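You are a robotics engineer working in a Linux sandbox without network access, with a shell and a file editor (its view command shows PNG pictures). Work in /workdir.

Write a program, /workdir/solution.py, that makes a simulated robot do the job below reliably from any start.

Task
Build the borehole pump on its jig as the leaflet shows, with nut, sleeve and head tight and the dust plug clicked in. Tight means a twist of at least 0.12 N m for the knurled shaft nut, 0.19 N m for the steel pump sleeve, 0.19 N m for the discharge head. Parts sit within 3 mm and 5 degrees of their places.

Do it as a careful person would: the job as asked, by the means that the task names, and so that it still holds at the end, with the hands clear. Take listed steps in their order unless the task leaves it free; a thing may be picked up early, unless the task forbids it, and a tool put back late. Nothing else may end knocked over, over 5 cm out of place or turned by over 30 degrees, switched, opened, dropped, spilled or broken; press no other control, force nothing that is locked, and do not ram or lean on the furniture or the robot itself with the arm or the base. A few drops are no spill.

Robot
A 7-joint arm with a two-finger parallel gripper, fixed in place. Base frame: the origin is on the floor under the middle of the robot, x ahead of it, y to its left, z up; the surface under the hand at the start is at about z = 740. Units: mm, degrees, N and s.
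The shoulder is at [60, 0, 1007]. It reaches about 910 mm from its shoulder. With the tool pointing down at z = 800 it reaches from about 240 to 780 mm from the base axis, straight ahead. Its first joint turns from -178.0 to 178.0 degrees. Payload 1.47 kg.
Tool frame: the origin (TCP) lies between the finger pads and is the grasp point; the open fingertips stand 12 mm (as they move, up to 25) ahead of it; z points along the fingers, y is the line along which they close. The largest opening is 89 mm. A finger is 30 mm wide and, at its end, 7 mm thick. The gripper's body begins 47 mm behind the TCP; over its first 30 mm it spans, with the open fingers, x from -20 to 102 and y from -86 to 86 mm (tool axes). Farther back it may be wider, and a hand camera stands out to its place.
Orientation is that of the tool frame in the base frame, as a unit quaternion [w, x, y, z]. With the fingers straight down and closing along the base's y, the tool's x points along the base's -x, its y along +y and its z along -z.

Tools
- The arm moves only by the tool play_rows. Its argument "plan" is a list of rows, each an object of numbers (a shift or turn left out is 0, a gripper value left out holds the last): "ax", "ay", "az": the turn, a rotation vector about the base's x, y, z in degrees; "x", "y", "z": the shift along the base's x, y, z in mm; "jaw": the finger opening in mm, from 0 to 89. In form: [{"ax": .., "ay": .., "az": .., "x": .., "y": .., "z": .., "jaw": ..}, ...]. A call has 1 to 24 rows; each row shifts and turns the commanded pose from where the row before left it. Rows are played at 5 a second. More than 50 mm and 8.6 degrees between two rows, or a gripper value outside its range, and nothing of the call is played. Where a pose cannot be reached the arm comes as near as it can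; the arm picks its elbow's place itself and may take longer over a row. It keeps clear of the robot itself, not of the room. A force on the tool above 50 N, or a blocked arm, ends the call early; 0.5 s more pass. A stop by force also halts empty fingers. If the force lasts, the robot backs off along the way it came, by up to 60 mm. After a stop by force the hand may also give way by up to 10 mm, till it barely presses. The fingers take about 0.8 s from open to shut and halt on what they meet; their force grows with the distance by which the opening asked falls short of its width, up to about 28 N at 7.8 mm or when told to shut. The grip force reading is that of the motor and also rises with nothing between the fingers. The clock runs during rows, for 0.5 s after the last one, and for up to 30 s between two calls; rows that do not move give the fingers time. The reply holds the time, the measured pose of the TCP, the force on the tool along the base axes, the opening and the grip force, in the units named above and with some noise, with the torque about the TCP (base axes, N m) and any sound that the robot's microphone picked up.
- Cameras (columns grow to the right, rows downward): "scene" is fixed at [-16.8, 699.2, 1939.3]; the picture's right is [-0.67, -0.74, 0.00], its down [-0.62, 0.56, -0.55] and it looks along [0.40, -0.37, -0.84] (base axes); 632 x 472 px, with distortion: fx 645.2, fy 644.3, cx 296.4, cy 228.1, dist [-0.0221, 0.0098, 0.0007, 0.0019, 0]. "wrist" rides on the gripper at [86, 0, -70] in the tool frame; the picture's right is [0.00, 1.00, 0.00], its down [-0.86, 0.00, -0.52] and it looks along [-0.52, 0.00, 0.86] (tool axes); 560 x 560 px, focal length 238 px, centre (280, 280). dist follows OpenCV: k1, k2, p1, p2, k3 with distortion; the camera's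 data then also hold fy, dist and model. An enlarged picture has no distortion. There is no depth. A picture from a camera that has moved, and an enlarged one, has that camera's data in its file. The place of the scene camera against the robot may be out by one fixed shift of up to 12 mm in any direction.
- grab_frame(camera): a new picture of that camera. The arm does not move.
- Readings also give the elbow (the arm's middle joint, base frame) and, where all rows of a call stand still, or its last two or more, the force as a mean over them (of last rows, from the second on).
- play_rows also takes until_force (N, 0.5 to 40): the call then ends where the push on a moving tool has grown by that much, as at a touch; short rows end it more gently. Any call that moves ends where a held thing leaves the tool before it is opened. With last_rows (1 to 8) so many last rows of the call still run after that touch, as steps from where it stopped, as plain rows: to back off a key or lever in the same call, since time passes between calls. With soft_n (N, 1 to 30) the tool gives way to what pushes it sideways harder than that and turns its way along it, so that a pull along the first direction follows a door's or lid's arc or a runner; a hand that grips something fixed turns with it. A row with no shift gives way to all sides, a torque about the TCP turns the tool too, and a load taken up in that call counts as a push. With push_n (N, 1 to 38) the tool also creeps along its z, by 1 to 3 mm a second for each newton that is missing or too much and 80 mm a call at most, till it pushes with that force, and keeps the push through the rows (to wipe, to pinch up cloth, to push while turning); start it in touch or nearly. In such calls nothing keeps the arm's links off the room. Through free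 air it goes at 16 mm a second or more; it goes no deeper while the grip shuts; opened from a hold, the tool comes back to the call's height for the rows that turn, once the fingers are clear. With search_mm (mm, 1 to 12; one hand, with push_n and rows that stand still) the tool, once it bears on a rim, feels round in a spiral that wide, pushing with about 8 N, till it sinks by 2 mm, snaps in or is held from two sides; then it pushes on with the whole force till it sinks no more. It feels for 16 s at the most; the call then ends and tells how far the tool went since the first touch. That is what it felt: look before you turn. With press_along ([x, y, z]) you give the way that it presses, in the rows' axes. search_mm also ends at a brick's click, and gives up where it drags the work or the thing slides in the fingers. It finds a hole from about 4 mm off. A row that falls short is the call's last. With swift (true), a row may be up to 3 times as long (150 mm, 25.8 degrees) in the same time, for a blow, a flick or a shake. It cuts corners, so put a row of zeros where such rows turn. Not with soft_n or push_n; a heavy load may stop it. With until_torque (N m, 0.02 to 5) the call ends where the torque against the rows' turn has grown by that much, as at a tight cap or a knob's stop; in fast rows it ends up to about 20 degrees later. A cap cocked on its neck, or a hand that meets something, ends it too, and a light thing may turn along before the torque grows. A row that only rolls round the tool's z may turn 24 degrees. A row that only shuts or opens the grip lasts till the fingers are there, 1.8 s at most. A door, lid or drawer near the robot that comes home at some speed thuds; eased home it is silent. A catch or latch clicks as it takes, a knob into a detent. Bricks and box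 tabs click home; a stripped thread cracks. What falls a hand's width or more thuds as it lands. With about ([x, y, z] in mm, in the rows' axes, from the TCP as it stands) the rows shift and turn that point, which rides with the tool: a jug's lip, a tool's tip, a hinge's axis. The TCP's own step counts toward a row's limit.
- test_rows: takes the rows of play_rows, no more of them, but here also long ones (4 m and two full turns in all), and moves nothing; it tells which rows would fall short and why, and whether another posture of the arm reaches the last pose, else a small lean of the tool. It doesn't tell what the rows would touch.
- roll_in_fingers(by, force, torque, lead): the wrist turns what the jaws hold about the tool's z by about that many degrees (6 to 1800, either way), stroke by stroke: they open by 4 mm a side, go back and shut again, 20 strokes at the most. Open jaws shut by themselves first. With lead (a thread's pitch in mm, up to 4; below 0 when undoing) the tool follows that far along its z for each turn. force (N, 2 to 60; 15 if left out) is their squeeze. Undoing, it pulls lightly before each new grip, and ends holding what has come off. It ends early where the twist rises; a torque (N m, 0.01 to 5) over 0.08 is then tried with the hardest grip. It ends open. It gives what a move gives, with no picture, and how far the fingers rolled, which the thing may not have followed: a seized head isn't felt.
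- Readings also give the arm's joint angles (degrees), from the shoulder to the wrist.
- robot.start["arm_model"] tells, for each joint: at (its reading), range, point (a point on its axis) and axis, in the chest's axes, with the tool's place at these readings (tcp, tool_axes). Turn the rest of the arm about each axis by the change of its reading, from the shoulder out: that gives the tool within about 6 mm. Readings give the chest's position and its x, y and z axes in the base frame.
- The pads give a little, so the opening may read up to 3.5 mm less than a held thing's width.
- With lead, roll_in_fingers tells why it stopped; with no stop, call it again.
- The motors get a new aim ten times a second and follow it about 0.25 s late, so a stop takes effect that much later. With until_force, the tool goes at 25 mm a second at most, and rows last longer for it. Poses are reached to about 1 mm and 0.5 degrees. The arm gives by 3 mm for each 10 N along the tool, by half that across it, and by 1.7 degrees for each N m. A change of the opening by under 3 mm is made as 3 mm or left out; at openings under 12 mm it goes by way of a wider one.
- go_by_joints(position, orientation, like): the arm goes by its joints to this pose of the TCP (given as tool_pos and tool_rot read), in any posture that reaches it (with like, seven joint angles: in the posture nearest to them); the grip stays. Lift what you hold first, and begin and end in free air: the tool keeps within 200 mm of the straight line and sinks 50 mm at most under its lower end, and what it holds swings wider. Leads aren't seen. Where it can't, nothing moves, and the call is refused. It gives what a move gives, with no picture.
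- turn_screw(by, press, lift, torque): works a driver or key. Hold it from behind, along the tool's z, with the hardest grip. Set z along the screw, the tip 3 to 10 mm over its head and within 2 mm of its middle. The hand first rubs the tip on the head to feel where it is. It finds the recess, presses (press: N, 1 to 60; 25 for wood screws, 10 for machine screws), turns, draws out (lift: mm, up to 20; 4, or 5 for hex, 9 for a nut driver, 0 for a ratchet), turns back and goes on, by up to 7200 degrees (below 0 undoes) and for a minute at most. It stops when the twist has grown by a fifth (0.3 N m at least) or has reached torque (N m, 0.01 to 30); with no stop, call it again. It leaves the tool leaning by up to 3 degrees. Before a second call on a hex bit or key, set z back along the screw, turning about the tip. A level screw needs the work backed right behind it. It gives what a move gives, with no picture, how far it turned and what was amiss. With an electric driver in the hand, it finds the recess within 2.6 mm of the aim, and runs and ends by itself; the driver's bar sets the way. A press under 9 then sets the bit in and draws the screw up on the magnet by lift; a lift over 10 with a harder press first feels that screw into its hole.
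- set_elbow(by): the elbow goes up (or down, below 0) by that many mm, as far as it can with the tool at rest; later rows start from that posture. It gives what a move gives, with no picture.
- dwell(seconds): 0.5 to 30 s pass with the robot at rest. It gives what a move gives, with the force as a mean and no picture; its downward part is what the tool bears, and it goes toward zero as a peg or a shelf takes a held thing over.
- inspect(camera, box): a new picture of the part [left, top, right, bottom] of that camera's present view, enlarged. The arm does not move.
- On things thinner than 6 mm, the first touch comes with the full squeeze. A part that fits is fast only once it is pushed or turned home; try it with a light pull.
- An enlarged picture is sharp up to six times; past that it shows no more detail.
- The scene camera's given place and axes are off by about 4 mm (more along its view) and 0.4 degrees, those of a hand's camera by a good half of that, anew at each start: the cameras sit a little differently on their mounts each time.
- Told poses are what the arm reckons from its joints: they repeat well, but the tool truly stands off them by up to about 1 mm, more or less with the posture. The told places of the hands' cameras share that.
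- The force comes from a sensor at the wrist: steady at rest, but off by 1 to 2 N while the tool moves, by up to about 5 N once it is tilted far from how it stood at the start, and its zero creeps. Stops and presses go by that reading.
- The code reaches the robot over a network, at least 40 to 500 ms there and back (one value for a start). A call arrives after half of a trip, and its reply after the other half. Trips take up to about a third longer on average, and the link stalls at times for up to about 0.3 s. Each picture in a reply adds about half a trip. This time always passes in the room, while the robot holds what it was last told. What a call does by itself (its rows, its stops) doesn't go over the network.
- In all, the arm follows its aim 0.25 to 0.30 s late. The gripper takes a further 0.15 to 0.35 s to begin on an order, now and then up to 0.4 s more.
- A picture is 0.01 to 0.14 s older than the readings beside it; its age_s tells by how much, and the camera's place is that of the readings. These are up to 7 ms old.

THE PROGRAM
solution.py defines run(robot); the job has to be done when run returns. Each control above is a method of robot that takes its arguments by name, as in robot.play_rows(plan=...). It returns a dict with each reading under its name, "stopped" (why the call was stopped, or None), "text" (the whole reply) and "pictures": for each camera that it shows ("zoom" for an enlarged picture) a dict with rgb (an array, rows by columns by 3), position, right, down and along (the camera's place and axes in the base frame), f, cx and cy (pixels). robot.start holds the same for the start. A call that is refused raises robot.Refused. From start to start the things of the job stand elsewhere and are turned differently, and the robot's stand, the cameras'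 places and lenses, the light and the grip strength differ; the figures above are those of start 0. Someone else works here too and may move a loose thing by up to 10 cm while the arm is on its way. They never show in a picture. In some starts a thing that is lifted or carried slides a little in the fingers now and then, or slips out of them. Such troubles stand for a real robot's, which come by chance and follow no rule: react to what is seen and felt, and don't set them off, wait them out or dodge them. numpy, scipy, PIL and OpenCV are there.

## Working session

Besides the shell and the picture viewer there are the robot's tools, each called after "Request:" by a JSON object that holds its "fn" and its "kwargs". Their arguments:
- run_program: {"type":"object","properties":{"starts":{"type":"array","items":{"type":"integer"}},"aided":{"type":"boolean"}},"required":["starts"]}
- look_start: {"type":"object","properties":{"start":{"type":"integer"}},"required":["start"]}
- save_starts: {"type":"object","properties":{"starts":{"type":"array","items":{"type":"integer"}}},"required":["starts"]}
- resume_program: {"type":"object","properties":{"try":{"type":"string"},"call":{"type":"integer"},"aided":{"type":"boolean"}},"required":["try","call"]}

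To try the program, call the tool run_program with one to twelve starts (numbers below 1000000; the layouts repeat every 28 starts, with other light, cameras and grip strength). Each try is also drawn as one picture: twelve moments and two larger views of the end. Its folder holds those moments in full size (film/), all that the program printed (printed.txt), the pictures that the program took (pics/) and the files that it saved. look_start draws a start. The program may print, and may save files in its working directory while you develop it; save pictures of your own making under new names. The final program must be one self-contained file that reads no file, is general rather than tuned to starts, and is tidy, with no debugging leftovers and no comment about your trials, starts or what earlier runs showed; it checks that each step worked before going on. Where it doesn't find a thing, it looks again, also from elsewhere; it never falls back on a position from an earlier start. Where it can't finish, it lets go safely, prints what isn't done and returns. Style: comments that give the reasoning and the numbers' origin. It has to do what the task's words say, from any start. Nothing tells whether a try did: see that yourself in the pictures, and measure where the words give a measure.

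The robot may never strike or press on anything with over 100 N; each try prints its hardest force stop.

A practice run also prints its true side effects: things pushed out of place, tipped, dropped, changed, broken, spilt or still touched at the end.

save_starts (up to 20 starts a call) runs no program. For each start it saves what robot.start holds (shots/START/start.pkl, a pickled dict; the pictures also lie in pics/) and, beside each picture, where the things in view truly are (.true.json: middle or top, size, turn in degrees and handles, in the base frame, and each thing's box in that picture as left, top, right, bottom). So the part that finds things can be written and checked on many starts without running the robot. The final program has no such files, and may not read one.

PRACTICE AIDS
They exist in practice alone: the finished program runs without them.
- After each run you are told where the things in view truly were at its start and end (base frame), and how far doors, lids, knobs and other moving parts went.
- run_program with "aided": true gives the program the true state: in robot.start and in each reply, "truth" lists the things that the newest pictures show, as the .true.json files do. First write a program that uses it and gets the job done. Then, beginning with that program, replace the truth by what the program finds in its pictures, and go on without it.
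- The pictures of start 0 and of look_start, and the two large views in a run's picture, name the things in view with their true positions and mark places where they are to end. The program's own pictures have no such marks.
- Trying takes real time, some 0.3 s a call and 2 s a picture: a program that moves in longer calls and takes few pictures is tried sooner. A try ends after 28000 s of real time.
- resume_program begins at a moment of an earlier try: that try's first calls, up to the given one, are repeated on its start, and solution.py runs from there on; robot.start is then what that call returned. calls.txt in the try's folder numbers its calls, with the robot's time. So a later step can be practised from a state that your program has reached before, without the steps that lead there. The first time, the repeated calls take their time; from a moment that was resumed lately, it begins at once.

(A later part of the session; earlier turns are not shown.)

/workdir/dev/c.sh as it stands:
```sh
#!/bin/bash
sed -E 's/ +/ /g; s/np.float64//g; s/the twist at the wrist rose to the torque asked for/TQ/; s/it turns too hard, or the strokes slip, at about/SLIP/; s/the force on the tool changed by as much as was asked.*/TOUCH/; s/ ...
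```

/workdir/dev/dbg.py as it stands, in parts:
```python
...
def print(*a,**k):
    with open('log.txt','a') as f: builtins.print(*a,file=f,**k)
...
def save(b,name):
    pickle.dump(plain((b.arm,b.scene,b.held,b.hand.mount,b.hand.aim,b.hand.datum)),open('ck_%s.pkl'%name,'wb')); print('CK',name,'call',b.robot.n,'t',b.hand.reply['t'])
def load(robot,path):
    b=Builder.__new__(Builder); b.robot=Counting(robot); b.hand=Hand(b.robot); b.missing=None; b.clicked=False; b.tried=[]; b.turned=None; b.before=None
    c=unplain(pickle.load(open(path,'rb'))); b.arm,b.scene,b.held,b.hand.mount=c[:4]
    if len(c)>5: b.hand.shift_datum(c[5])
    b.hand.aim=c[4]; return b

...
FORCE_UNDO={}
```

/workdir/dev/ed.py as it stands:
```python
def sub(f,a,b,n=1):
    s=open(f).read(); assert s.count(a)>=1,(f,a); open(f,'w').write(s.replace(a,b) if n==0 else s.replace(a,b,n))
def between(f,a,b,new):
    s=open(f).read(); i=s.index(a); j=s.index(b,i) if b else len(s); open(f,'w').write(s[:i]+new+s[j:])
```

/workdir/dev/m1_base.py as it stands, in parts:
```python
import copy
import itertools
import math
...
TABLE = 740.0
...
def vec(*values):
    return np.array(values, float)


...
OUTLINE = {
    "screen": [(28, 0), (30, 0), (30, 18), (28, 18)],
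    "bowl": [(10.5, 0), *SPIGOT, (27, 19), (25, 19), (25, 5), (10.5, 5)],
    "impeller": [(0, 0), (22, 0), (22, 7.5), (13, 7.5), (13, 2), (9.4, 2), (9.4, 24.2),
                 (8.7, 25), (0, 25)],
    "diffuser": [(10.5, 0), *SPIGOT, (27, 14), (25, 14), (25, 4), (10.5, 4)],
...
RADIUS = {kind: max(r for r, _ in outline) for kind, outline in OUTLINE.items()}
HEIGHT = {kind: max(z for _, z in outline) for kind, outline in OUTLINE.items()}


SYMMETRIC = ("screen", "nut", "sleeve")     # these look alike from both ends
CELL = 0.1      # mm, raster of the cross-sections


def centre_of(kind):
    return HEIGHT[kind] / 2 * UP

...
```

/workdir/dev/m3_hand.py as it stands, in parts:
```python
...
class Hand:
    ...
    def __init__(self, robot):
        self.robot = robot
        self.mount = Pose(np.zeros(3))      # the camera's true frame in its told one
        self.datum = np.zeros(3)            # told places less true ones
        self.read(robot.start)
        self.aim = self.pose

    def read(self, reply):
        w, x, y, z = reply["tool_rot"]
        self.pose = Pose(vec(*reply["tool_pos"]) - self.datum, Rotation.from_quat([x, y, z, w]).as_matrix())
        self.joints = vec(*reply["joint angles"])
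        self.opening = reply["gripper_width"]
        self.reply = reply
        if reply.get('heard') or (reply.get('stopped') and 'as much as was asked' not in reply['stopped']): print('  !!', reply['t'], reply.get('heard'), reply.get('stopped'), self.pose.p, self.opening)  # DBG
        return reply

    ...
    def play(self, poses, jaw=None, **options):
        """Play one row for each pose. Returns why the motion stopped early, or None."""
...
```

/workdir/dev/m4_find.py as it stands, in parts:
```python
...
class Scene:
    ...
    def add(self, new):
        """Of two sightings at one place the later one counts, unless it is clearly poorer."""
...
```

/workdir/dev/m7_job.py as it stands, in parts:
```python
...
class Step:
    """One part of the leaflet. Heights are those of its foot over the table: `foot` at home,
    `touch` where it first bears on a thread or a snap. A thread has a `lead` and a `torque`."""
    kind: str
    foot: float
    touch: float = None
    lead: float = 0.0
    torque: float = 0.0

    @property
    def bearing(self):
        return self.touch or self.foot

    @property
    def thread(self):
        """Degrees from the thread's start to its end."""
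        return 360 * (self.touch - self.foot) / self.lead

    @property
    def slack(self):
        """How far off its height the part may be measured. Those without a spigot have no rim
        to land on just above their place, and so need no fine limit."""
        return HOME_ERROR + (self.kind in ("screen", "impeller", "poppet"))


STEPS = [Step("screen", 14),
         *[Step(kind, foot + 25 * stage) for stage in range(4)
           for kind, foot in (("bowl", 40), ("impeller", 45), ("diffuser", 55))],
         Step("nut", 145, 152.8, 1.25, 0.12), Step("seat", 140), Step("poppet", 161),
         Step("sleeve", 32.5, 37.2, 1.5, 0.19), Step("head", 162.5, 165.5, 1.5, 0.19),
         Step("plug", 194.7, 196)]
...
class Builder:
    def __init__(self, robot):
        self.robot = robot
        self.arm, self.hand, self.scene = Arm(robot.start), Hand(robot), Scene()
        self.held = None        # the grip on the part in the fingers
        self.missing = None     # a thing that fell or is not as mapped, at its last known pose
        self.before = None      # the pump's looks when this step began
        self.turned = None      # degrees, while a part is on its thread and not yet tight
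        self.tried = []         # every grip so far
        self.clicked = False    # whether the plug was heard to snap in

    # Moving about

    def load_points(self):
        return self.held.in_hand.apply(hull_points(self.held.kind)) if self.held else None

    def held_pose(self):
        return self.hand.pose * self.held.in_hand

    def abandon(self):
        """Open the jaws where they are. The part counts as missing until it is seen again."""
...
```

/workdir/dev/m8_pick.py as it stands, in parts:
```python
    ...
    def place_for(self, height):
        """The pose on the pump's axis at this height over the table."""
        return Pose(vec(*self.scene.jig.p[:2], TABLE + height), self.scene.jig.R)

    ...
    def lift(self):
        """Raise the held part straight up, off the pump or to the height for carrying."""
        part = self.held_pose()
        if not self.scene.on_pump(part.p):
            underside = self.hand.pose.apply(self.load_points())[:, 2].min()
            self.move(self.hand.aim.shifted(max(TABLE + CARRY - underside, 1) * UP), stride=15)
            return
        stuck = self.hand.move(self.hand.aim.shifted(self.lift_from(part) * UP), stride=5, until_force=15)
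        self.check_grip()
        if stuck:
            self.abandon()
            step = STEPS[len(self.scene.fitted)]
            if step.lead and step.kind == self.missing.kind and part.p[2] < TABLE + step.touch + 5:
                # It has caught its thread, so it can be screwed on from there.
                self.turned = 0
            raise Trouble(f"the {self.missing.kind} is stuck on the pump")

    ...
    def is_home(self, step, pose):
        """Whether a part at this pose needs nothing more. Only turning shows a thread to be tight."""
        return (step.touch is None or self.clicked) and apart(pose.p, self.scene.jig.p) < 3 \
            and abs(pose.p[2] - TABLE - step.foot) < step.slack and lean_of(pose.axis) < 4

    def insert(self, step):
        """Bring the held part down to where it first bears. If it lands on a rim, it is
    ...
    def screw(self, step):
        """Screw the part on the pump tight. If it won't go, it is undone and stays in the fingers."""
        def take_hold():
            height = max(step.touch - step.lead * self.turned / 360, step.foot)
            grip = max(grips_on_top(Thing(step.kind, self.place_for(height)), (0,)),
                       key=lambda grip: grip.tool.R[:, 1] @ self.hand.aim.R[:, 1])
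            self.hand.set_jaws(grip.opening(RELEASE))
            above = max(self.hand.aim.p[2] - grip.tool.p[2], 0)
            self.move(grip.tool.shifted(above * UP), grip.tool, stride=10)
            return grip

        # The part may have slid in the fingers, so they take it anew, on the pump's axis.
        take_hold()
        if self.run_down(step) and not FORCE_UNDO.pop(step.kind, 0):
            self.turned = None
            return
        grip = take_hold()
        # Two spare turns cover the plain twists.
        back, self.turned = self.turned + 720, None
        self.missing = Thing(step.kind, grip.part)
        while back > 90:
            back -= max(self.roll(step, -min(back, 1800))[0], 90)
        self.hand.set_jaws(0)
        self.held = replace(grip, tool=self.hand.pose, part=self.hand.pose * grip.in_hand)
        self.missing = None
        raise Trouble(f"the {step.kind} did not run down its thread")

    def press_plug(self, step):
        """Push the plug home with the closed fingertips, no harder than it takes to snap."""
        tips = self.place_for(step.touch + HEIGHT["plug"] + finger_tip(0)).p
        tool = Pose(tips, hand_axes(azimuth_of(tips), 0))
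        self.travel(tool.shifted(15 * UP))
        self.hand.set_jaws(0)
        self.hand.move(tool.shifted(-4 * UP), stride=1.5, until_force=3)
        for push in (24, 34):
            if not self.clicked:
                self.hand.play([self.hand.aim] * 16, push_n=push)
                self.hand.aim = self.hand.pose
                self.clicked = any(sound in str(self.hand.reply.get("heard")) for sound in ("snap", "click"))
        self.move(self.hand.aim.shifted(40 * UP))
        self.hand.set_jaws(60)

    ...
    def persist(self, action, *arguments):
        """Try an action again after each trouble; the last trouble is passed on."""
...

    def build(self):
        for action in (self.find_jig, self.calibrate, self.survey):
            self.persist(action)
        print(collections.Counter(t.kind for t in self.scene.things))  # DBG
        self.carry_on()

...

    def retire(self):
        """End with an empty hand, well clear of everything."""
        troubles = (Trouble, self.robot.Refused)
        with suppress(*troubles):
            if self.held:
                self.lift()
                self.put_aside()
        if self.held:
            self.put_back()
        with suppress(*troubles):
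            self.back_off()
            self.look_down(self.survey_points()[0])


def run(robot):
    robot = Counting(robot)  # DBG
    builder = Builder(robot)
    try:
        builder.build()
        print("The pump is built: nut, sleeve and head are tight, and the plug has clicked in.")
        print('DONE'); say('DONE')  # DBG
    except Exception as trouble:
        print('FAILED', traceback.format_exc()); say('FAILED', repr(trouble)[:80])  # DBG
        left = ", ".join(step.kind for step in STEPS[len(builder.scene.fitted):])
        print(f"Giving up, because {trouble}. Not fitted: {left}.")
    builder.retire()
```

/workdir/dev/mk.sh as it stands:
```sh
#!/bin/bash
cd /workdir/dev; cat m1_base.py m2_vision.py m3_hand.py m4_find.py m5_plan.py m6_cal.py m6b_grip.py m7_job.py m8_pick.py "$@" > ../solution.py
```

```bash
cd /workdir/dev; sed -n '/ACCIDENT 16/,/TROUBLE 840/p' ../runs/058_start95/log.txt | grep -vE "examine|patches|carry" | ./c.sh 130 | head -40
```

```text
ACCIDENT 16 sleeve plate call 717 [ 23.78 -242.78 64.4 ] 0
TROUBLE 718 accident
 pick sleeve [ 618.21 -190.83 740. ] 0 (0,) [-27. 0. 0.]
 #109 sleeve sight 0.54 [ 0.59 -0.36 0. ]
 #110 sleeve sight 0.55 [-0.02 0.18 0. ]
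 #111 sleeve held 0.59 0.6 [ 0.78 1.25 -0.21] [0.18 0.48 0. ]
 lower [0.65 0.22 3.29]
 lower [ 0.88 -0.64 4.1 ]
 lower [-0.58 -0.56 -3.22]
TROUBLE 761 the sleeve is stuck on the pump
 roll 1030.0 [594.7 49.8 906.2] 75.3 None
 roll 910.0 [594.4 49.9 906.6] 74.4 None
 roll 202.0 [594.8 49.8 906.6] 74.4 None
 roll -720.0 [595.3 50. 907.2] 75.6 None
TROUBLE 771 the sleeve did not run down its thread
 #112 sleeve held 0.48 0.48 [ 0.96 1.35 -8.73] [-0.02 -0.21 0. ]
 lower [-0.51 -0.2 -0.16]
 pick sleeve [479.34 272.32 740. ] 0 (0,) [-3. 0. 0.]
 #113 sleeve sight 0.49 [ 0.41 -0.72 0. ]
 #114 sleeve sight 0.53 [ 0.09 -0.03 0. ]
 !! 1701.6 thud stopped in row 16: the held thing left the tool [ 584.5 156.5 1047.8] 9.3
TROUBLE 795 the sleeve slipped out of the fingers
 pick sleeve [585.47 146.62 740. ] 0 (0,) [43. 0. 0.]
 #118 sleeve sight 0.5 [0.6 0.73 0. ]
 #119 sleeve sight 0.53 [-0.09 0.12 0. ]
 #120 sleeve held 0.58 0.58 [-1.13 -0.15 -0.02] [-0.17 0.32 -0. ]
 lower [ 0.17 -0.02 -4.43]
 #121 sleeve held 0.56 0.56 [ 0.82 0.4 -0.47] [ 0.19 -0.21 -0. ]
 lower [ 0.01 1.12 -0.4 ]
TROUBLE 840 the sleeve was upside down
```

```bash
cd /workdir/dev; sed -n 75,272p m2_vision.py; sed -n 1,24p m4_find.py
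```

```text
                                             (0, 42, 16, 100, 42)):     # links
        boxes.append(((-width, half + inner, tip - back), (width, half + outer, tip - front)))
        boxes.append(((-width, -half - outer, tip - back), (width, -half - inner, tip - front)))
    boxes += [((-22, -45, -75), (31, 45, -47)),         # palm
              ((-37, -45, -150), (37, 45, -75)),        # body
              ((-56, -18, -118), (-33, 18, -82)),       # cable connector
              ((37, -6, -120), (80, 6, -88)),           # camera stalk
              ((73, -16, -98), (106, 16, -66))]         # camera
    return [(vec(*low), vec(*high)) for low, high in boxes]


# --------------------------------------------------------------------------------------
# Fitting a part's edges to a picture
# --------------------------------------------------------------------------------------

def polygon_edges(corners, per_side):
    """Sample points and tangents along the middle of each side of a closed polygon."""
    sides = np.roll(corners, -1, axis=0) - corners
    along = np.linspace(0.2, 0.8, per_side)
    points = corners[:, None] + sides[:, None] * along[:, None]
    return points.reshape(-1, 3), np.repeat(unit(sides), per_side, axis=0)


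@lru_cache(maxsize=None)
def edge_model(kind):
    """Points and tangents on all edges of a part, in its own frame, some 2 mm apart."""
    pieces = []
    for radius, height in OUTLINE[kind]:
        if radius > 0 and (radius, height) not in NOT_ROUND.get(kind, ()):
            points = ring(radius, height, int(24 + 2 * radius))
            pieces.append((points, unit(np.cross(UP, points))))
    for corners, radius, height in POLYGONS.get(kind, ()):
        pieces.append(polygon_edges(ring(radius, height, corners), 8))
    if kind == "jig":
        for x, y in BOLTS:
            pieces.append(polygon_edges(ring(BOLT_RADIUS, BOLT_TOP, 6) + (x, y, 0), 4))
    return tuple(np.concatenate(column) for column in zip(*pieces))


BOLTS = [(x, y) for x in (-40.2, 40.2) for y in (-50.2, 50.2)]
BOLT_RADIUS, BOLT_TOP = 4.6, 10


def hidden_by(kind, pose, points, eye):
    """Which points a part at this pose hides from the eye."""
    local, local_eye = pose.inverse().apply(points), pose.inverse().apply(eye)
    steps = np.r_[np.arange(0.5, 6, 0.5), np.arange(6, 170, 1.5)]
    path = local[:, None] + unit(local_eye - local)[:, None] * steps[:, None]
    mask = cross_section(kind)
    row = np.clip(np.round(path[..., 2] / CELL) + 1, 0, mask.shape[0] - 1).astype(int)
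    column = np.clip(np.hypot(path[..., 0], path[..., 1]) / CELL, 0, mask.shape[1] - 1).astype(int)
    return mask[row, column].any(axis=1)


def visible_edges(view, kind, pose, others=()):
    """The edges of a part that the view shows: (view, points, tangents), in the part's frame.
    `others` are parts, each a (kind, pose), that may hide some."""
    points, tangents = edge_model(kind)
    if kind == "sleeve":
        # A plain tube has few edges, so the two lines that bound it are added.
        eye = pose.inverse().apply(view.camera.p)
        spread = math.degrees(math.acos(min(1.0, RADIUS[kind] / math.hypot(eye[0], eye[1]))))
        for side in (-spread, spread):
            line = level(heading_of(eye) + side) * RADIUS[kind] \
                + np.outer(np.linspace(4, HEIGHT[kind] - 4, 50), UP)
            points, tangents = np.r_[points, line], np.r_[tangents, np.tile(UP, (50, 1))]
    world = pose.apply(points)
    seen = view.shows(world)
    for other_kind, other_pose in ((kind, pose), *others):
        seen[seen] = ~hidden_by(other_kind, other_pose, world[seen], view.camera.p)
    return view, points[seen], tangents[seen]


def edges_in(views, kind, pose, others):
    """The visible edges in those views that show enough of them to tell anything."""
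    found = (visible_edges(view, kind, pose, others) for view in views)
    return [edges for edges in found if len(edges[1]) >= 30]


def edge_normals(view, points, tangents):
    pixels = view.project(points)
    along = unit(view.project(points + 0.01 * tangents) - pixels + 1e-12)
    return pixels, np.column_stack([along[:, 1], -along[:, 0]])


def edge_strength(view, pixels, normals, reach):
    """Edge strength (0 to 1) at each half pixel along the normals, out to `reach` pixels."""
    offsets = np.arange(-2 * int(reach) - 2, 2 * int(reach) + 3) / 2
    grid = pixels[:, None] + normals[:, None] * offsets[:, None]
    sideways = 1.5 * normals[:, None, ::-1] * (1, -1)       # averaging along the edge cuts grain
    colour = sum(view.sample(view.soft, grid + k * sideways) for k in (-1, 0, 1)) / 3
    step = np.linalg.norm(colour[:, 4:] - colour[:, :-4], axis=2)
    # 0.04 is a faint but real edge, some four times the grain.
    return offsets[2:-2], step / (step + 0.04)


def nudged(pose, change, pivot):
    """The pose shifted by change[:3] and turned by change[3:] about a point on its own axis."""
    centre = pose.p + pose.axis * pivot
    rotation = turn(change[3:6])
    return Pose(centre + change[:3] + rotation @ (pose.p - centre), rotation @ pose.R)


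def edge_motion(view, pose, points, normals, freedoms, pivot):
    """Pixels by which each edge point moves along its normal for a unit of each freedom."""
    start = view.project(pose.apply(points))
    return np.column_stack([
        np.sum((view.project(nudged(pose, 0.01 * freedom, pivot).apply(points)) - start) * normals, 1)
        for freedom in freedoms]) / 0.01


def nearest_edges(offsets, strength, expected, window):
    """Mean-shift step: where the edge near each expected offset lies, and how clear it is."""
    clear = np.maximum(strength - 0.25, 0) ** 3
    weight = clear * np.exp(-0.5 * ((offsets - expected[:, None]) / window) ** 2) + 1e-9
    found = (weight * offsets).sum(1) / weight.sum(1)
    return found, np.minimum(weight.max(1) / 0.03, 1.0)


def linearised(edges, pose, freedoms, pivot, reach):
    """Over all views: the edge points' motions, and the edge strength across each of them."""
    motions, strengths = [], []
    for view, points, tangents in edges:
        pixels, normals = edge_normals(view, pose.apply(points), tangents @ pose.R.T)
        motions.append(edge_motion(view, pose, points, normals, freedoms, pivot))
        offsets, strength = edge_strength(view, pixels, normals, reach)
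        strengths.append(strength)
    return np.concatenate(motions), offsets, np.concatenate(strengths)


def edge_score(edges, pose):
    """Mean edge strength on the model's edges, less that a few pixels beside them."""
    _, offsets, strength = linearised(edges, pose, np.zeros((1, 6)), 0, 6)
    return float(strength[:, np.abs(offsets) <= 0.5].max(1).mean()
                 - 0.5 * strength[:, np.abs(offsets) >= 4].mean())


def slide_to_edges(edges, pose, directions, span):
    """Exhaustive search, `span` mm each way along the directions, for the best overlay."""
    scale = max(view.f / np.linalg.norm(pose.p - view.camera.p) for view, _, _ in edges)
    motion, offsets, strength = linearised(edges, pose, freedoms_of(shifts=directions), 0,
                                           1.7 * span * scale + 2)
    axis = np.linspace(-span, span, min(61, 2 * int(span * scale / 1.5) + 3))
    grid = np.array(list(itertools.product(axis, repeat=len(directions))))
    index = np.clip(np.round((grid @ motion.T - offsets[0]) * 2).astype(int), 0, len(offsets) - 1)
    score = strength[np.arange(len(motion)), index].mean(1)
    return pose.shifted(grid[score.argmax()] @ directions), score.max()


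def refine(edges, pose, freedoms, pivot):
    """Weighted least squares onto the nearest edges, with a shrinking window.

    Each row of `freedoms` is a shift and turn in the base frame, scaled to the size that is
    plausible, so that a freedom which the pictures do not pin down stays near zero."""
    total = np.zeros(len(freedoms))
    for window in (2.5, 1.8, 1.3):
        motion, offsets, strength = linearised(edges, pose, freedoms, pivot, 10)
        step = np.zeros(len(freedoms))
        for _ in range(12):
            found, weight = nearest_edges(offsets, strength, motion @ step, window)
            weighted = motion.T * weight / 10      # neighbouring samples err alike
            step = np.linalg.solve(weighted @ motion + np.eye(len(step)), weighted @ found - total)
        total += step
        pose = nudged(pose, step @ freedoms, pivot)
    return pose


def best_spin(views, kind, pose):
    """The pose turned about its own axis so that the part's polygon lies on its edges."""
    corners, radius, height = POLYGONS[kind][0]
    edges = [(view, *polygon_edges(ring(radius, height, corners), 8)) for view in views]
    trials = [Pose(pose.p, pose.R @ turn([0, 0, spin]))
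              for spin in np.arange(-180 / corners, 180 / corners, 1.5)]
    return max(trials, key=lambda trial: edge_score(edges, trial))


def freedoms_of(shifts=(), turns=()):
    return np.array([np.r_[v, 0, 0, 0] for v in shifts] + [np.r_[0, 0, 0, v] for v in turns])


def polish(views, kind, pose, freedoms, others):
    """A nearly right pose of a part, fitted to the views, with its edge score."""
    if kind in POLYGONS:
        pose = best_spin(views, kind, pose)
        freedoms = np.r_[freedoms, freedoms_of(turns=[5 * pose.axis])]
    edges = edges_in(views, kind, pose, others)
    if not edges:
        return pose, 0.0
    pose = refine(edges, pose, freedoms, HEIGHT[kind] * 0.6)
    return pose, edge_score(edges, pose)


def slid(view, kind, guesses, directions, span, others, keep):
    """The few guesses that overlay a view best, each shifted to its best place."""
    trials = [slide_to_edges([edges], guess, directions, span)
              for guess in guesses for edges in edges_in([view], kind, guess, others)]
    return [pose for pose, _ in sorted(trials, key=lambda trial: -trial[1])[:keep]]

# --------------------------------------------------------------------------------------
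# Finding things on the green table
# --------------------------------------------------------------------------------------

# How each kind looks from above, as means and spreads of: its blob's width and length (mm),
# the share of the blob that is solid, and its brightness, redness and blueness as log
# ratios to the table. Brass and steel spread widely because they mirror the lamp.
LOOKS = {
    "screen": ((63, 66, 0.4, 0.0, 0.18, 0.11), (3, 5, 0.12, 0.3, 0.08, 0.06)),
    "bowl": ((56, 59, 0.9, 0.04, 0.27, 0.16), (3, 5, 0.08, 0.12, 0.06, 0.05)),
    "impeller": ((46, 47, 1.0, 0.37, 0.32, 0.03), (3, 4, 0.08, 0.15, 0.07, 0.07)),
    "diffuser": ((55, 58, 0.9, -0.63, 0.28, 0.15), (3, 5, 0.08, 0.22, 0.06, 0.05)),
    "nut": ((24, 27, 1.0, 0.25, 0.31, -0.15), (2.5, 4, 0.1, 0.35, 0.12, 0.22)),
    "seat": ((57, 61, 1.0, 0.48, 0.3, 0.12), (3, 5, 0.08, 0.15, 0.07, 0.05)),
    "poppet": ((29, 31, 1.0, -0.18, -0.1, 0.55), (3, 4, 0.1, 0.15, 0.12, 0.12)),
    "sleeve": ((62, 147, 0.8, 0.05, 0.23, 0.12), (9, 12, 0.2, 0.3, 0.08, 0.06)),
    "head": ((62, 65, 0.97, 0.25, 0.37, -0.3), (3, 5, 0.1, 0.3, 0.12, 0.2)),
    "plug": ((37, 39, 1.0, -0.33, 1.0, 0.1), (3, 4, 0.08, 0.25, 0.3, 0.08)),
}
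PLATE = vec(50, 60, 8)      # half length, half width and thickness of the jig's blue plate
GRID = 5.0                  # mm, cells of the table map
GRID_ORIGIN, GRID_SHAPE = vec(0, -1000), (260, 400)
CERTAIN = 2.0               # the score of a thing that was set down or examined from close by
```

```bash
cd /workdir; python3 - <<'E'
import glob,pickle,numpy as np
P=[pickle.load(open(f,'rb')) for f in glob.glob('shots/*/start.pkl')]
print(len(P))
for k in ('chest position','tool_pos','tool_rot'):
    A=np.array([p[k] for p in P]); print(k,A.min(0),A.max(0))
print(P[0].keys())
E
grep -h '!!' runs/0[3-5]*/log.txt | awk '{ $1="";$2=""; print}' | sed -E 's/ (None|stopped|the twist|it turns|the grip) .*//; s/ None \[.*//' | sort | uniq -c | sort -rn | head -8; grep -h "^cal" runs/0[3-5]*/log.txt | sed -E 's/^cal \[[^]]*\] \[[^]]*\] \[([^]]*)\].*/\1/' | awk '{print $3}' | sort -n | sed -n '1p;$p'
```

```text
14
chest position [-2.0000e-01 -2.0000e-01  1.0068e+03] [2.0000e-01 2.0000e-01 1.0072e+03]
tool_pos [ 342.7 -376.1 1092.9] [ 476.5  401.8 1166.7]
tool_rot [ 0.    -0.002  1.     0.   ] [0.001 0.001 1.    0.   ]
dict_keys(['stopped', 'text', 't', 'tool_pos', 'tool_rot', 'ft_force', 'wrist_torque', 'gripper_width', 'grasp_force', 'joint angles', 'elbow', 'chest position', 'chest axes', 'pictures', 'arm_model'])
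    342  
     35   thud
     26   snap
      2   thud, thud
      1   thud the held thing left the tool; the commanded pose is now the measured one [ 597.4 342.5 1010. ] 18.3
738.95
740.86
```

```bash
cd /workdir/dev; cat > /tmp/e.py <<'E'
import sys; sys.path.insert(0,'/workdir/dev')
from ed import *
sub('m1_base.py','import copy\n','''"""Builds the borehole pump on its jig, in the order of the leaflet.

The wrist camera finds the jig, is calibrated on it and maps the table. Each part is then located
by fitting its outline to close-up pictures, gripped, measured again in the fingers, carried low
over the table and lowered onto the pump until it bears. Its height there and one more picture
show that it is home; threads are turned until the wrist feels them tight, and the plug is
pressed until it is heard to snap. A part that has been moved or has slipped is searched for,
stood up if need be, and fitted anew.

Lengths are in mm and angles in degrees, in the robot's base frame unless said otherwise.
"""
import copy
''')
sub('m2_vision.py','''BOLTS = [(x, y) for x in (-40.2, 40.2) for y in (-50.2, 50.2)]
BOLT_RADIUS, BOLT_TOP = 4.6, 10


''','')
sub('m4_find.py','''PLATE = vec(50, 60, 8)      # half length, half width and thickness of the jig's blue plate
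''','')
sub('m1_base.py','''HEIGHT = {kind: max(z for _, z in outline) for kind, outline in OUTLINE.items()}


SYMMETRIC = ("screen", "nut", "sleeve")     # these look alike from both ends
CELL = 0.1      # mm, raster of the cross-sections
''','''HEIGHT = {kind: max(z for _, z in outline) for kind, outline in OUTLINE.items()}
SYMMETRIC = ("screen", "nut", "sleeve")     # these look alike from both ends
CELL = 0.1                                  # mm, raster of the cross-sections

# The jig's blue plate (half length, half width, thickness) and the hexagon bolts in its corners.
PLATE = vec(50, 60, 8)
BOLTS = [(x, y) for x in (-40.2, 40.2) for y in (-50.2, 50.2)]
BOLT_RADIUS, BOLT_TOP = 4.6, 10
''')
sub('m8_pick.py',' and not FORCE_UNDO.pop(step.kind, 0)','')
# sounds
sub('m3_hand.py','''        self.reply = reply
''','''        self.snapped |= any(sound in str(reply.get("heard")) for sound in ("snap", "click"))
        self.reply = reply
''')
sub('m3_hand.py','''        self.read(robot.start)
''','''        self.snapped = False                # whether a catch has been heard to take
        self.read(robot.start)
''')
between('m7_job.py','        self.clicked = False','\n    # Moving about','''
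    @property
    def step(self):
        return STEPS[len(self.scene.fitted)]
''')
sub('m8_pick.py','''            if not self.clicked:
                self.hand.play([self.hand.aim] * 16, push_n=push)
                self.hand.aim = self.hand.pose
                self.clicked = any(sound in str(self.hand.reply.get("heard")) for sound in ("snap", "click"))
''','''            if not self.hand.snapped:
                self.hand.play([self.hand.aim] * 16, push_n=push)
                self.hand.aim = self.hand.pose
''')
sub('m8_pick.py','''        """Whether a part at this pose needs nothing more. Only turning shows a thread to be tight."""
        return (step.touch is None or self.clicked) and''','''        """Whether a part at this pose needs nothing more. Only turning shows a thread to be
        tight, and only its snap shows the plug to be in."""
        return not step.lead and (step.touch is None or self.hand.snapped) \\
            and''')
sub('m8_pick.py','''            step = STEPS[len(self.scene.fitted)]
            if step.lead and step.kind == self.missing.kind and part.p[2] < TABLE + step.touch + 5:''','''            if self.step.lead and self.step.kind == self.missing.kind \\
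                    and part.p[2] < TABLE + self.step.touch + 5:''')
between('m8_pick.py','    def build(self):','    def retire','''    def prepare(self):
        for action in (self.find_jig, self.calibrate, self.survey):
            self.persist(action)
        print(collections.Counter(t.kind for t in self.scene.things))  # DBG

    def assemble(self):
        for step in STEPS[len(self.scene.fitted):]:
            save(self, len(self.scene.fitted))  # DBG
            self.before = self.persist(self.pump_from_above)
            self.hand.snapped = False
            self.persist(self.fit, step)
            self.scene.fitted.append((step.kind, self.place_for(step.foot)))

''')
sub('m8_pick.py','        builder.build()\n','        builder.prepare()\n        builder.assemble()\n')
sub('dbg.py','; b.clicked=False','')
E
python3 /tmp/e.py; cat > final.sh <<'E'
#!/bin/bash
cd /workdir/dev; ./mk.sh; grep -v '# DBG$' ../solution.py > /tmp/s.py; mv /tmp/s.py ../solution.py
E
chmod +x final.sh; ./final.sh; cd ..; wc solution.py; awk 'length>110{print FILENAME": "FNR": "length}' dev/m*.py | wc -l; awk 'length>110{print FNR": "$0}' solution.py; python3 -m pyflakes solution.py 2>&1 | head; python3 -m pycodestyle --version; python3 - <<'E'
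import ast,re
s=open('/workdir/solution.py').read(); t=ast.parse(s)
names=set()
for n in ast.walk(t):
    if isinstance(n,(ast.FunctionDef,ast.ClassDef)): names.add(n.name)
    if isinstance(n,ast.Name) and isinstance(n.ctx,ast.Store): names.add(n.id)
    if isinstance(n,ast.Attribute) and isinstance(n.ctx,ast.Store): names.add(n.attr)
    if isinstance(n,ast.alias): names.add(n.asname or n.name)
print([n for n in names if len(re.findall(r'\b%s\b'%n,s))<2])
E
```

```text
  2221  13241 108961 solution.py
21
888:                                                   if thing.score > least]), 4) for least in (0, CERTAIN - 0.1))
937:             return apart(a.middle, b.middle) < (max(radii) + 4 if "unknown" in (a.kind, b.kind) else 0.8 * max(radii))
1086:         trials = [Pose(pose.p + turn([0, 0, azimuth_of(pose.p)]) @ vec(-inward, aside, height - pose.p[2]), axes)
1089:         cost = arm.solve(trials)[1] + [apart(trial.p, pose.p) / 25 + 5 * (trial.R is upright) for trial in trials]
1484:             tools = low_route(self.arm, self.scene, self.hand.aim, goal, self.hand.opening, self.load_points())
1546:         return view.sample(table_tint(view), view.project(square + self.place_for(self.scene.pump_top() - TABLE).p))
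1612:         groups = [[Pose(home.p + height * UP, lean) for lean in leans] for height in np.arange(0, span + 12, 12)]
1918:             return self.stand_up(thing, grips_on_top(thing, ALL_TILTS)) or (thing.lean > 6 and self.turn_over(thing))
1934:         for heading, side, tilt, low in itertools.product(range(0, 360, 20), (-90, 90), (0, 20, 40), (4, 12.5)):
1943:         cost = rate(self.arm, starts, 0, blocks_of(self.scene), HOVER) - room_at(place + 45 * np.array(ways)) / 5
1945:             cost += rate(self.arm, [start.shifted(length * way) for start, way in zip(starts, ways)], 0, others, HOVER)
1953:                 self.move(self.hand.aim.shifted(-5 * ways[i]), self.hand.aim.shifted(HOVER * UP - 5 * ways[i]))
python3.13: No module named pyflakes
['__mul__']
python3.13: No module named pycodestyle
```

```bash
cd /workdir/dev; cat final.sh; wc -l m*.py; awk 'length>110 {print FILENAME": "FNR": "length}' m*.py
```

```text
#!/bin/bash
cd /workdir/dev; ./mk.sh; grep -v '# DBG$' ../solution.py > /tmp/s.py; mv /tmp/s.py ../solution.py
   223 m1_base.py
   295 m2_vision.py
   163 m3_hand.py
   275 m4_find.py
   220 m5_plan.py
    43 m6_cal.py
   135 m6b_grip.py
   296 m7_job.py
   591 m8_pick.py
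    39 meas.py
  2280 total
m3_hand.py: 110: 209
m4_find.py: 208: 111
m4_find.py: 257: 118
m5_plan.py: 131: 113
m5_plan.py: 134: 114
m7_job.py: 131: 111
m7_job.py: 134: 117
m7_job.py: 180: 135
m7_job.py: 196: 116
m7_job.py: 234: 171
m7_job.py: 264: 113
m8_pick.py: 92: 119
m8_pick.py: 147: 112
m8_pick.py: 279: 117
m8_pick.py: 295: 112
m8_pick.py: 304: 113
m8_pick.py: 306: 119
m8_pick.py: 309: 119
m8_pick.py: 315: 111
meas.py: 30: 116
meas.py: 32: 118
```

```bash
cd /workdir; sed -n 1,420p solution.py
```

```text
"""Builds the borehole pump on its jig, in the order of the leaflet.

The wrist camera finds the jig, is calibrated on it and maps the table. Each part is then located
by fitting its outline to close-up pictures, gripped, measured again in the fingers, carried low
over the table and lowered onto the pump until it bears. Its height there and one more picture
show that it is home; threads are turned until the wrist feels them tight, and the plug is
pressed until it is heard to snap. A part that has been moved or has slipped is searched for,
stood up if need be, and fitted anew.

Lengths are in mm and angles in degrees, in the robot's base frame unless said otherwise.
"""
import copy
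import itertools
import math
import re
from contextlib import suppress
from dataclasses import dataclass, field, replace
from functools import lru_cache

import cv2
import numpy as np
from scipy.optimize import least_squares
from scipy.spatial.transform import Rotation

TABLE = 740.0
UP = np.array([0.0, 0.0, 1.0])


# --------------------------------------------------------------------------------------
# Small geometry
# --------------------------------------------------------------------------------------

def vec(*values):
    return np.array(values, float)


def unit(v):
    return v / np.linalg.norm(v, axis=-1, keepdims=True)


def turn(rotvec):
    """Rotation matrix of a rotation vector in degrees."""
    return Rotation.from_rotvec(np.asarray(rotvec, float), degrees=True).as_matrix()


def rotvec(matrix):
    return Rotation.from_matrix(matrix).as_rotvec(degrees=True)


def turn_onto(a, b):
    """The shortest rotation that takes the direction a to the direction b."""
    cross = np.cross(a, b)
    size = np.linalg.norm(cross)
    return turn(cross / max(size, 1e-12) * math.degrees(math.atan2(size, np.dot(a, b))))


def wrap(angle, period=360.0):
    return (angle + period / 2) % period - period / 2


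def level(heading):
    """Horizontal unit vector of a compass angle about the base's z."""
    return vec(math.cos(math.radians(heading)), math.sin(math.radians(heading)), 0)


def heading_of(v):
    return math.degrees(math.atan2(v[1], v[0]))


def lean_of(axis):
    """Angle of an axis against the vertical."""
    return math.degrees(math.atan2(math.hypot(axis[0], axis[1]), axis[2]))


def apart(a, b):
    """Level distance between points."""
    return np.linalg.norm((a - b)[..., :2], axis=-1)


def ring(radius, height, count):
    angle = np.arange(count) * 2 * np.pi / count
    return np.column_stack([radius * np.cos(angle), radius * np.sin(angle), np.full(count, height)])


def hand_axes(heading, tilt):
    """Tool axes with the camera's side facing `heading` and the fingers swung from straight
    down towards that heading by `tilt`. The jaws always close horizontally."""
    return turn([0, 0, heading]) @ turn([0, -tilt, 0]) @ np.diag([1.0, -1.0, -1.0])


@dataclass
class Pose:
    """A frame: origin p and axes R (as columns) in its parent frame."""
    p: np.ndarray
    R: np.ndarray = field(default_factory=lambda: np.eye(3))

    def __mul__(self, other):
        return Pose(self.p + self.R @ other.p, self.R @ other.R)

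    def inverse(self):
        return Pose(-self.R.T @ self.p, self.R.T)

    def apply(self, points):
        return np.asarray(points) @ self.R.T + self.p

    def shifted(self, by):
        return Pose(self.p + by, self.R)

    def spun_like(self, other):
        """The same origin and axis, with the spin about it that another pose has."""
        return Pose(self.p, turn_onto(other.axis, self.axis) @ other.R)

    @property
    def axis(self):
        return self.R[:, 2]


# --------------------------------------------------------------------------------------
# The parts. Outlines are (radius, height) round the axis, measured in close-up pictures.
# --------------------------------------------------------------------------------------

SPIGOT = [(23.7, 0), (24.7, 1), (24.7, 4), (27, 4)]     # nests in the rim below
OUTLINE = {
    "screen": [(28, 0), (30, 0), (30, 18), (28, 18)],
    "bowl": [(10.5, 0), *SPIGOT, (27, 19), (25, 19), (25, 5), (10.5, 5)],
    "impeller": [(0, 0), (22, 0), (22, 7.5), (13, 7.5), (13, 2), (9.4, 2), (9.4, 24.2),
                 (8.7, 25), (0, 25)],
    "diffuser": [(10.5, 0), *SPIGOT, (27, 14), (25, 14), (25, 4), (10.5, 4)],
    "nut": [(4.25, 0), (10.9, 0), (10.9, 12), (4.25, 12)],
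    "seat": [(13, 0), *SPIGOT, (27, 20.5), (25.7, 22.2), (16.1, 22.2), (16.1, 29), (10, 29),
             (8.9, 28), (8.9, 22), (13, 22)],
    "poppet": [(0, 0), (7.3, 0), (8.4, 1.2), (8.4, 7.7), (14, 7.7), (14, 11), (6, 11),
               (6, 23), (5, 24), (0, 24)],
    "sleeve": [(28, 0), (30, 0), (30, 134), (28, 134)],
    "head": [(21, 0), (26.3, 0), (27.5, 1), (27.5, 3.5), (30, 3.5), (30, 18.5),
             (27.3, 22.3), (21.5, 22.3), (21.5, 38.4), (14.1, 38.4), (14.1, 22), (21, 22)],
    "plug": [(10, 0), (12.5, 0), (13.8, 1.5), (13.8, 6.7), (17, 6.7), (17, 15.3), (16, 16.3),
             (0, 16.3), (0, 6), (10, 6)],
    # The jig's brass body with its shaft, from the table up.
    "jig": [(0, 8), (30.1, 8), (30.1, 12), (22, 12), (22, 31), (27, 31), (27, 42), (25, 42),
            (25, 38.5), (6, 38.5), (6, 141.4), (4, 144), (4, 155.6), (3.1, 157), (0, 157)],
}
# Corners of an outline that are not round on the real part, and so give no circle to fit.
NOT_ROUND = {"head": [(21.5, 22.3), (21.5, 38.4)], "impeller": [(13, 2), (9.4, 2)],
             "jig": [(22, 12), (22, 31), (6, 38.5)]}
# Polygon edges: (corners, corner radius, height).
POLYGONS = {"impeller": [(6, 7.25, 25)], "jig": [(6, 6.93, 38.5)]}
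RADIUS = {kind: max(r for r, _ in outline) for kind, outline in OUTLINE.items()}
HEIGHT = {kind: max(z for _, z in outline) for kind, outline in OUTLINE.items()}
SYMMETRIC = ("screen", "nut", "sleeve")     # these look alike from both ends
CELL = 0.1                                  # mm, raster of the cross-sections

# The jig's blue plate (half length, half width, thickness) and the hexagon bolts in its corners.
PLATE = vec(50, 60, 8)
BOLTS = [(x, y) for x in (-40.2, 40.2) for y in (-50.2, 50.2)]
BOLT_RADIUS, BOLT_TOP = 4.6, 10


def centre_of(kind):
    return HEIGHT[kind] / 2 * UP


def size_of(kind):
    """Radius of the ball round a part."""
    return math.hypot(RADIUS[kind], HEIGHT[kind] / 2)


@lru_cache(maxsize=None)
def hull_points(kind):
    """Points all over a part's outside."""
    rings = [corner for corner in OUTLINE[kind] if corner[0] > 0.3 * RADIUS[kind]]
    rings += [(RADIUS[kind], height) for height in range(40, int(HEIGHT[kind]), 25)]
    return np.concatenate([ring(radius, height, 16) for radius, height in rings])


@lru_cache(maxsize=None)
def cross_section(kind):
    """The outline as a raster, shrunk a little so that its own edges count as outside."""
    mask = np.zeros((int(HEIGHT[kind] / CELL) + 5, int(RADIUS[kind] / CELL) + 5), np.uint8)
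    cv2.fillPoly(mask, [np.round(np.array(OUTLINE[kind]) / CELL).astype(np.int32) + (0, 1)], 1)
    return cv2.erode(mask, np.ones((5, 5), np.uint8)) > 0


def axis_height(kind, lean, along):
    """How high a point on the axis is, when the part touches the table at this lean."""
    radius, height = np.array(OUTLINE[kind]).T
    lean = math.radians(lean)
    return np.max(radius * math.sin(lean) + (along - height) * math.cos(lean))


def resting(kind, place, heading, lean):
    """The pose of a part that touches the table, with its axis leaning towards `heading`."""
    axes = turn([0, 0, heading]) @ turn([0, lean, 0])
    middle = vec(*place[:2], TABLE + axis_height(kind, lean, HEIGHT[kind] / 2))
    return Pose(middle - axes @ centre_of(kind), axes)


def flipped(kind, pose):
    """The pose of a part that fills the same place with its ends swapped."""
    return pose * Pose(HEIGHT[kind] * UP, turn([180, 0, 0]))


@lru_cache(maxsize=None)
def settled_leans(kind):
    """For each degree of lean, the lean at which the part comes to rest when it is let go:
    it topples for as long as that lowers its centre of mass."""
    mask = cross_section(kind)
    centre = CELL * np.average(np.arange(len(mask)), weights=mask @ np.arange(mask.shape[1]))
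    heights = [axis_height(kind, lean, centre) for lean in range(181)]

    def settle(lean):
        lower = min((lean, max(lean - 1, 0), min(lean + 1, 180)), key=heights.__getitem__)
        return lean if lower == lean else settle(lower)

    return [settle(lean) for lean in range(181)]


def finger_tip(opening):
    """How far the fingertips stand ahead of the TCP. They swing on 55 mm links, which gives
    the stated 12 mm when open and 25 mm at most."""
    return math.sqrt(55 ** 2 - (opening / 2 - 9) ** 2) - 30.0


# --------------------------------------------------------------------------------------
# Pictures
# --------------------------------------------------------------------------------------

CAMERA_TILT = 31.2      # the wrist camera looks across the tool's z by this angle
CAMERA = Pose(vec(86, 0, -70), turn([0, -CAMERA_TILT, 0]) @ turn([0, 0, 90]))
WRIST_F, WRIST_SIZE, MAX_ZOOM = 238.4, 560, 6


def mount_pose(error):
    """The camera's true frame in its told one, from three shifts and three turns."""
    return Pose(np.asarray(error[:3], float), turn(error[3:6]))


class View:
    """A wrist picture with the camera's corrected pose and the hand's pose and opening."""

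    def __init__(self, picture, datum, mount, opening):
        u, _, vt = np.linalg.svd(np.column_stack([picture[k] for k in ("right", "down", "along")]))
        self.told = Pose(vec(*picture["position"]) - datum, u @ vt)
        self.camera = self.told * mount
        self.tool = self.told * CAMERA.inverse()
        self.opening = opening
        self.take(picture["rgb"], picture["f"], vec(picture["cx"], picture["cy"]))

    def take(self, rgb, f, centre):
        self.rgb, self.f, self.centre = rgb, f, centre - 0.5
        # The square root evens out the edge contrast of dark and bright parts.
        self.soft = cv2.GaussianBlur(np.sqrt(rgb.astype(np.float32) / 255), (0, 0), 1.0)

    def coarse(self, scale=0.4):
        """A smaller copy, in which a fit finds its edges from farther off."""
        small = copy.copy(self)
        small.take(cv2.resize(self.rgb, None, fx=scale, fy=scale, interpolation=cv2.INTER_AREA),
                   self.f * scale, (self.centre + 0.5) * scale)
        return small

    def project(self, points):
        local = (np.asarray(points) - self.camera.p) @ self.camera.R
        return self.centre + self.f * local[..., :2] / np.maximum(local[..., 2:], 1e-3)

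    def on_plane(self, pixels, height):
        """Where the rays of these pixels meet a level plane."""
        rays = np.c_[(np.reshape(pixels, (-1, 2)) - self.centre) / self.f,
                     np.ones(np.size(pixels) // 2)] @ self.camera.R.T
        return self.camera.p + rays * (height - self.camera.p[2]) / np.minimum(rays[:, 2:], -0.05)

    def sample(self, image, pixels):
        grid = np.asarray(pixels, np.float32)
        return cv2.remap(image, grid[..., 0], grid[..., 1], cv2.INTER_LINEAR,
                         borderMode=cv2.BORDER_REPLICATE)

    def shows(self, points, margin=2.0):
        """Which points lie in the picture and are not hidden by the hand."""
        pixels = self.project(points)
        seen = np.all((pixels > margin) & (pixels < self.rgb.shape[0] - 1 - margin), axis=-1)
        to_tool = self.tool.inverse()
        eye = to_tool.apply(self.camera.p)
        rays = to_tool.apply(points) - eye
        rays = np.where(np.abs(rays) < 1e-9, 1e-9, rays)
        for low, high in hand_boxes(self.opening)[:7]:
            a, b = (low - eye) / rays, (high - eye) / rays
            enter, leave = np.minimum(a, b).max(-1), np.maximum(a, b).min(-1)
            seen &= ~((enter < leave) & (enter < 1) & (leave > 0))
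        return seen


def hand_boxes(opening):
    """The hand as boxes (low corner, high corner) in the tool frame, from its side view.
    The first seven can come into the wrist camera's view."""
    tip, half = finger_tip(opening), opening / 2
    boxes = []
    for inner, outer, width, back, front in ((0, 7, 16, 42, 0),         # finger plate
                                             (7, 14, 8, 42, 7),         # its mount
                                             (0, 42, 16, 100, 42)):     # links
        boxes.append(((-width, half + inner, tip - back), (width, half + outer, tip - front)))
        boxes.append(((-width, -half - outer, tip - back), (width, -half - inner, tip - front)))
    boxes += [((-22, -45, -75), (31, 45, -47)),         # palm
              ((-37, -45, -150), (37, 45, -75)),        # body
              ((-56, -18, -118), (-33, 18, -82)),       # cable connector
              ((37, -6, -120), (80, 6, -88)),           # camera stalk
              ((73, -16, -98), (106, 16, -66))]         # camera
    return [(vec(*low), vec(*high)) for low, high in boxes]


# --------------------------------------------------------------------------------------
# Fitting a part's edges to a picture
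# --------------------------------------------------------------------------------------

def polygon_edges(corners, per_side):
    """Sample points and tangents along the middle of each side of a closed polygon."""
    sides = np.roll(corners, -1, axis=0) - corners
    along = np.linspace(0.2, 0.8, per_side)
    points = corners[:, None] + sides[:, None] * along[:, None]
    return points.reshape(-1, 3), np.repeat(unit(sides), per_side, axis=0)


@lru_cache(maxsize=None)
def edge_model(kind):
    """Points and tangents on all edges of a part, in its own frame, some 2 mm apart."""
    pieces = []
    for radius, height in OUTLINE[kind]:
        if radius > 0 and (radius, height) not in NOT_ROUND.get(kind, ()):
            points = ring(radius, height, int(24 + 2 * radius))
            pieces.append((points, unit(np.cross(UP, points))))
    for corners, radius, height in POLYGONS.get(kind, ()):
        pieces.append(polygon_edges(ring(radius, height, corners), 8))
    if kind == "jig":
        for x, y in BOLTS:
            pieces.append(polygon_edges(ring(BOLT_RADIUS, BOLT_TOP, 6) + (x, y, 0), 4))
    return tuple(np.concatenate(column) for column in zip(*pieces))


def hidden_by(kind, pose, points, eye):
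    """Which points a part at this pose hides from the eye."""
    local, local_eye = pose.inverse().apply(points), pose.inverse().apply(eye)
    steps = np.r_[np.arange(0.5, 6, 0.5), np.arange(6, 170, 1.5)]
    path = local[:, None] + unit(local_eye - local)[:, None] * steps[:, None]
    mask = cross_section(kind)
    row = np.clip(np.round(path[..., 2] / CELL) + 1, 0, mask.shape[0] - 1).astype(int)
    column = np.clip(np.hypot(path[..., 0], path[..., 1]) / CELL, 0, mask.shape[1] - 1).astype(int)
    return mask[row, column].any(axis=1)


def visible_edges(view, kind, pose, others=()):
    """The edges of a part that the view shows: (view, points, tangents), in the part's frame.
    `others` are parts, each a (kind, pose), that may hide some."""
    points, tangents = edge_model(kind)
    if kind == "sleeve":
        # A plain tube has few edges, so the two lines that bound it are added.
        eye = pose.inverse().apply(view.camera.p)
        spread = math.degrees(math.acos(min(1.0, RADIUS[kind] / math.hypot(eye[0], eye[1]))))
        for side in (-spread, spread):
            line = level(heading_of(eye) + side) * RADIUS[kind] \
                + np.outer(np.linspace(4, HEIGHT[kind] - 4, 50), UP)
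            points, tangents = np.r_[points, line], np.r_[tangents, np.tile(UP, (50, 1))]
    world = pose.apply(points)
    seen = view.shows(world)
    for other_kind, other_pose in ((kind, pose), *others):
        seen[seen] = ~hidden_by(other_kind, other_pose, world[seen], view.camera.p)
    return view, points[seen], tangents[seen]


def edges_in(views, kind, pose, others):
    """The visible edges in those views that show enough of them to tell anything."""
    found = (visible_edges(view, kind, pose, others) for view in views)
    return [edges for edges in found if len(edges[1]) >= 30]


def edge_normals(view, points, tangents):
    pixels = view.project(points)
    along = unit(view.project(points + 0.01 * tangents) - pixels + 1e-12)
    return pixels, np.column_stack([along[:, 1], -along[:, 0]])


def edge_strength(view, pixels, normals, reach):
    """Edge strength (0 to 1) at each half pixel along the normals, out to `reach` pixels."""
    offsets = np.arange(-2 * int(reach) - 2, 2 * int(reach) + 3) / 2
    grid = pixels[:, None] + normals[:, None] * offsets[:, None]
    sideways = 1.5 * normals[:, None, ::-1] * (1, -1)       # averaging along the edge cuts grain
    colour = sum(view.sample(view.soft, grid + k * sideways) for k in (-1, 0, 1)) / 3
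    step = np.linalg.norm(colour[:, 4:] - colour[:, :-4], axis=2)
    # 0.04 is a faint but real edge, some four times the grain.
    return offsets[2:-2], step / (step + 0.04)


def nudged(pose, change, pivot):
    """The pose shifted by change[:3] and turned by change[3:] about a point on its own axis."""
    centre = pose.p + pose.axis * pivot
    rotation = turn(change[3:6])
    return Pose(centre + change[:3] + rotation @ (pose.p - centre), rotation @ pose.R)


def edge_motion(view, pose, points, normals, freedoms, pivot):
    """Pixels by which each edge point moves along its normal for a unit of each freedom."""
    start = view.project(pose.apply(points))
    return np.column_stack([
        np.sum((view.project(nudged(pose, 0.01 * freedom, pivot).apply(points)) - start) * normals, 1)
        for freedom in freedoms]) / 0.01


def nearest_edges(offsets, strength, expected, window):
    """Mean-shift step: where the edge near each expected offset lies, and how clear it is."""
    clear = np.maximum(strength - 0.25, 0) ** 3
    weight = clear * np.exp(-0.5 * ((offsets - expected[:, None]) / window) ** 2) + 1e-9
    found = (weight * offsets).sum(1) / weight.sum(1)
    return found, np.minimum(weight.max(1) / 0.03, 1.0)


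def linearised(edges, pose, freedoms, pivot, reach):
    """Over all views: the edge points' motions, and the edge strength across each of them."""
    motions, strengths = [], []
    for view, points, tangents in edges:
        pixels, normals = edge_normals(view, pose.apply(points), tangents @ pose.R.T)
        motions.append(edge_motion(view, pose, points, normals, freedoms, pivot))
        offsets, strength = edge_strength(view, pixels, normals, reach)
        strengths.append(strength)
```

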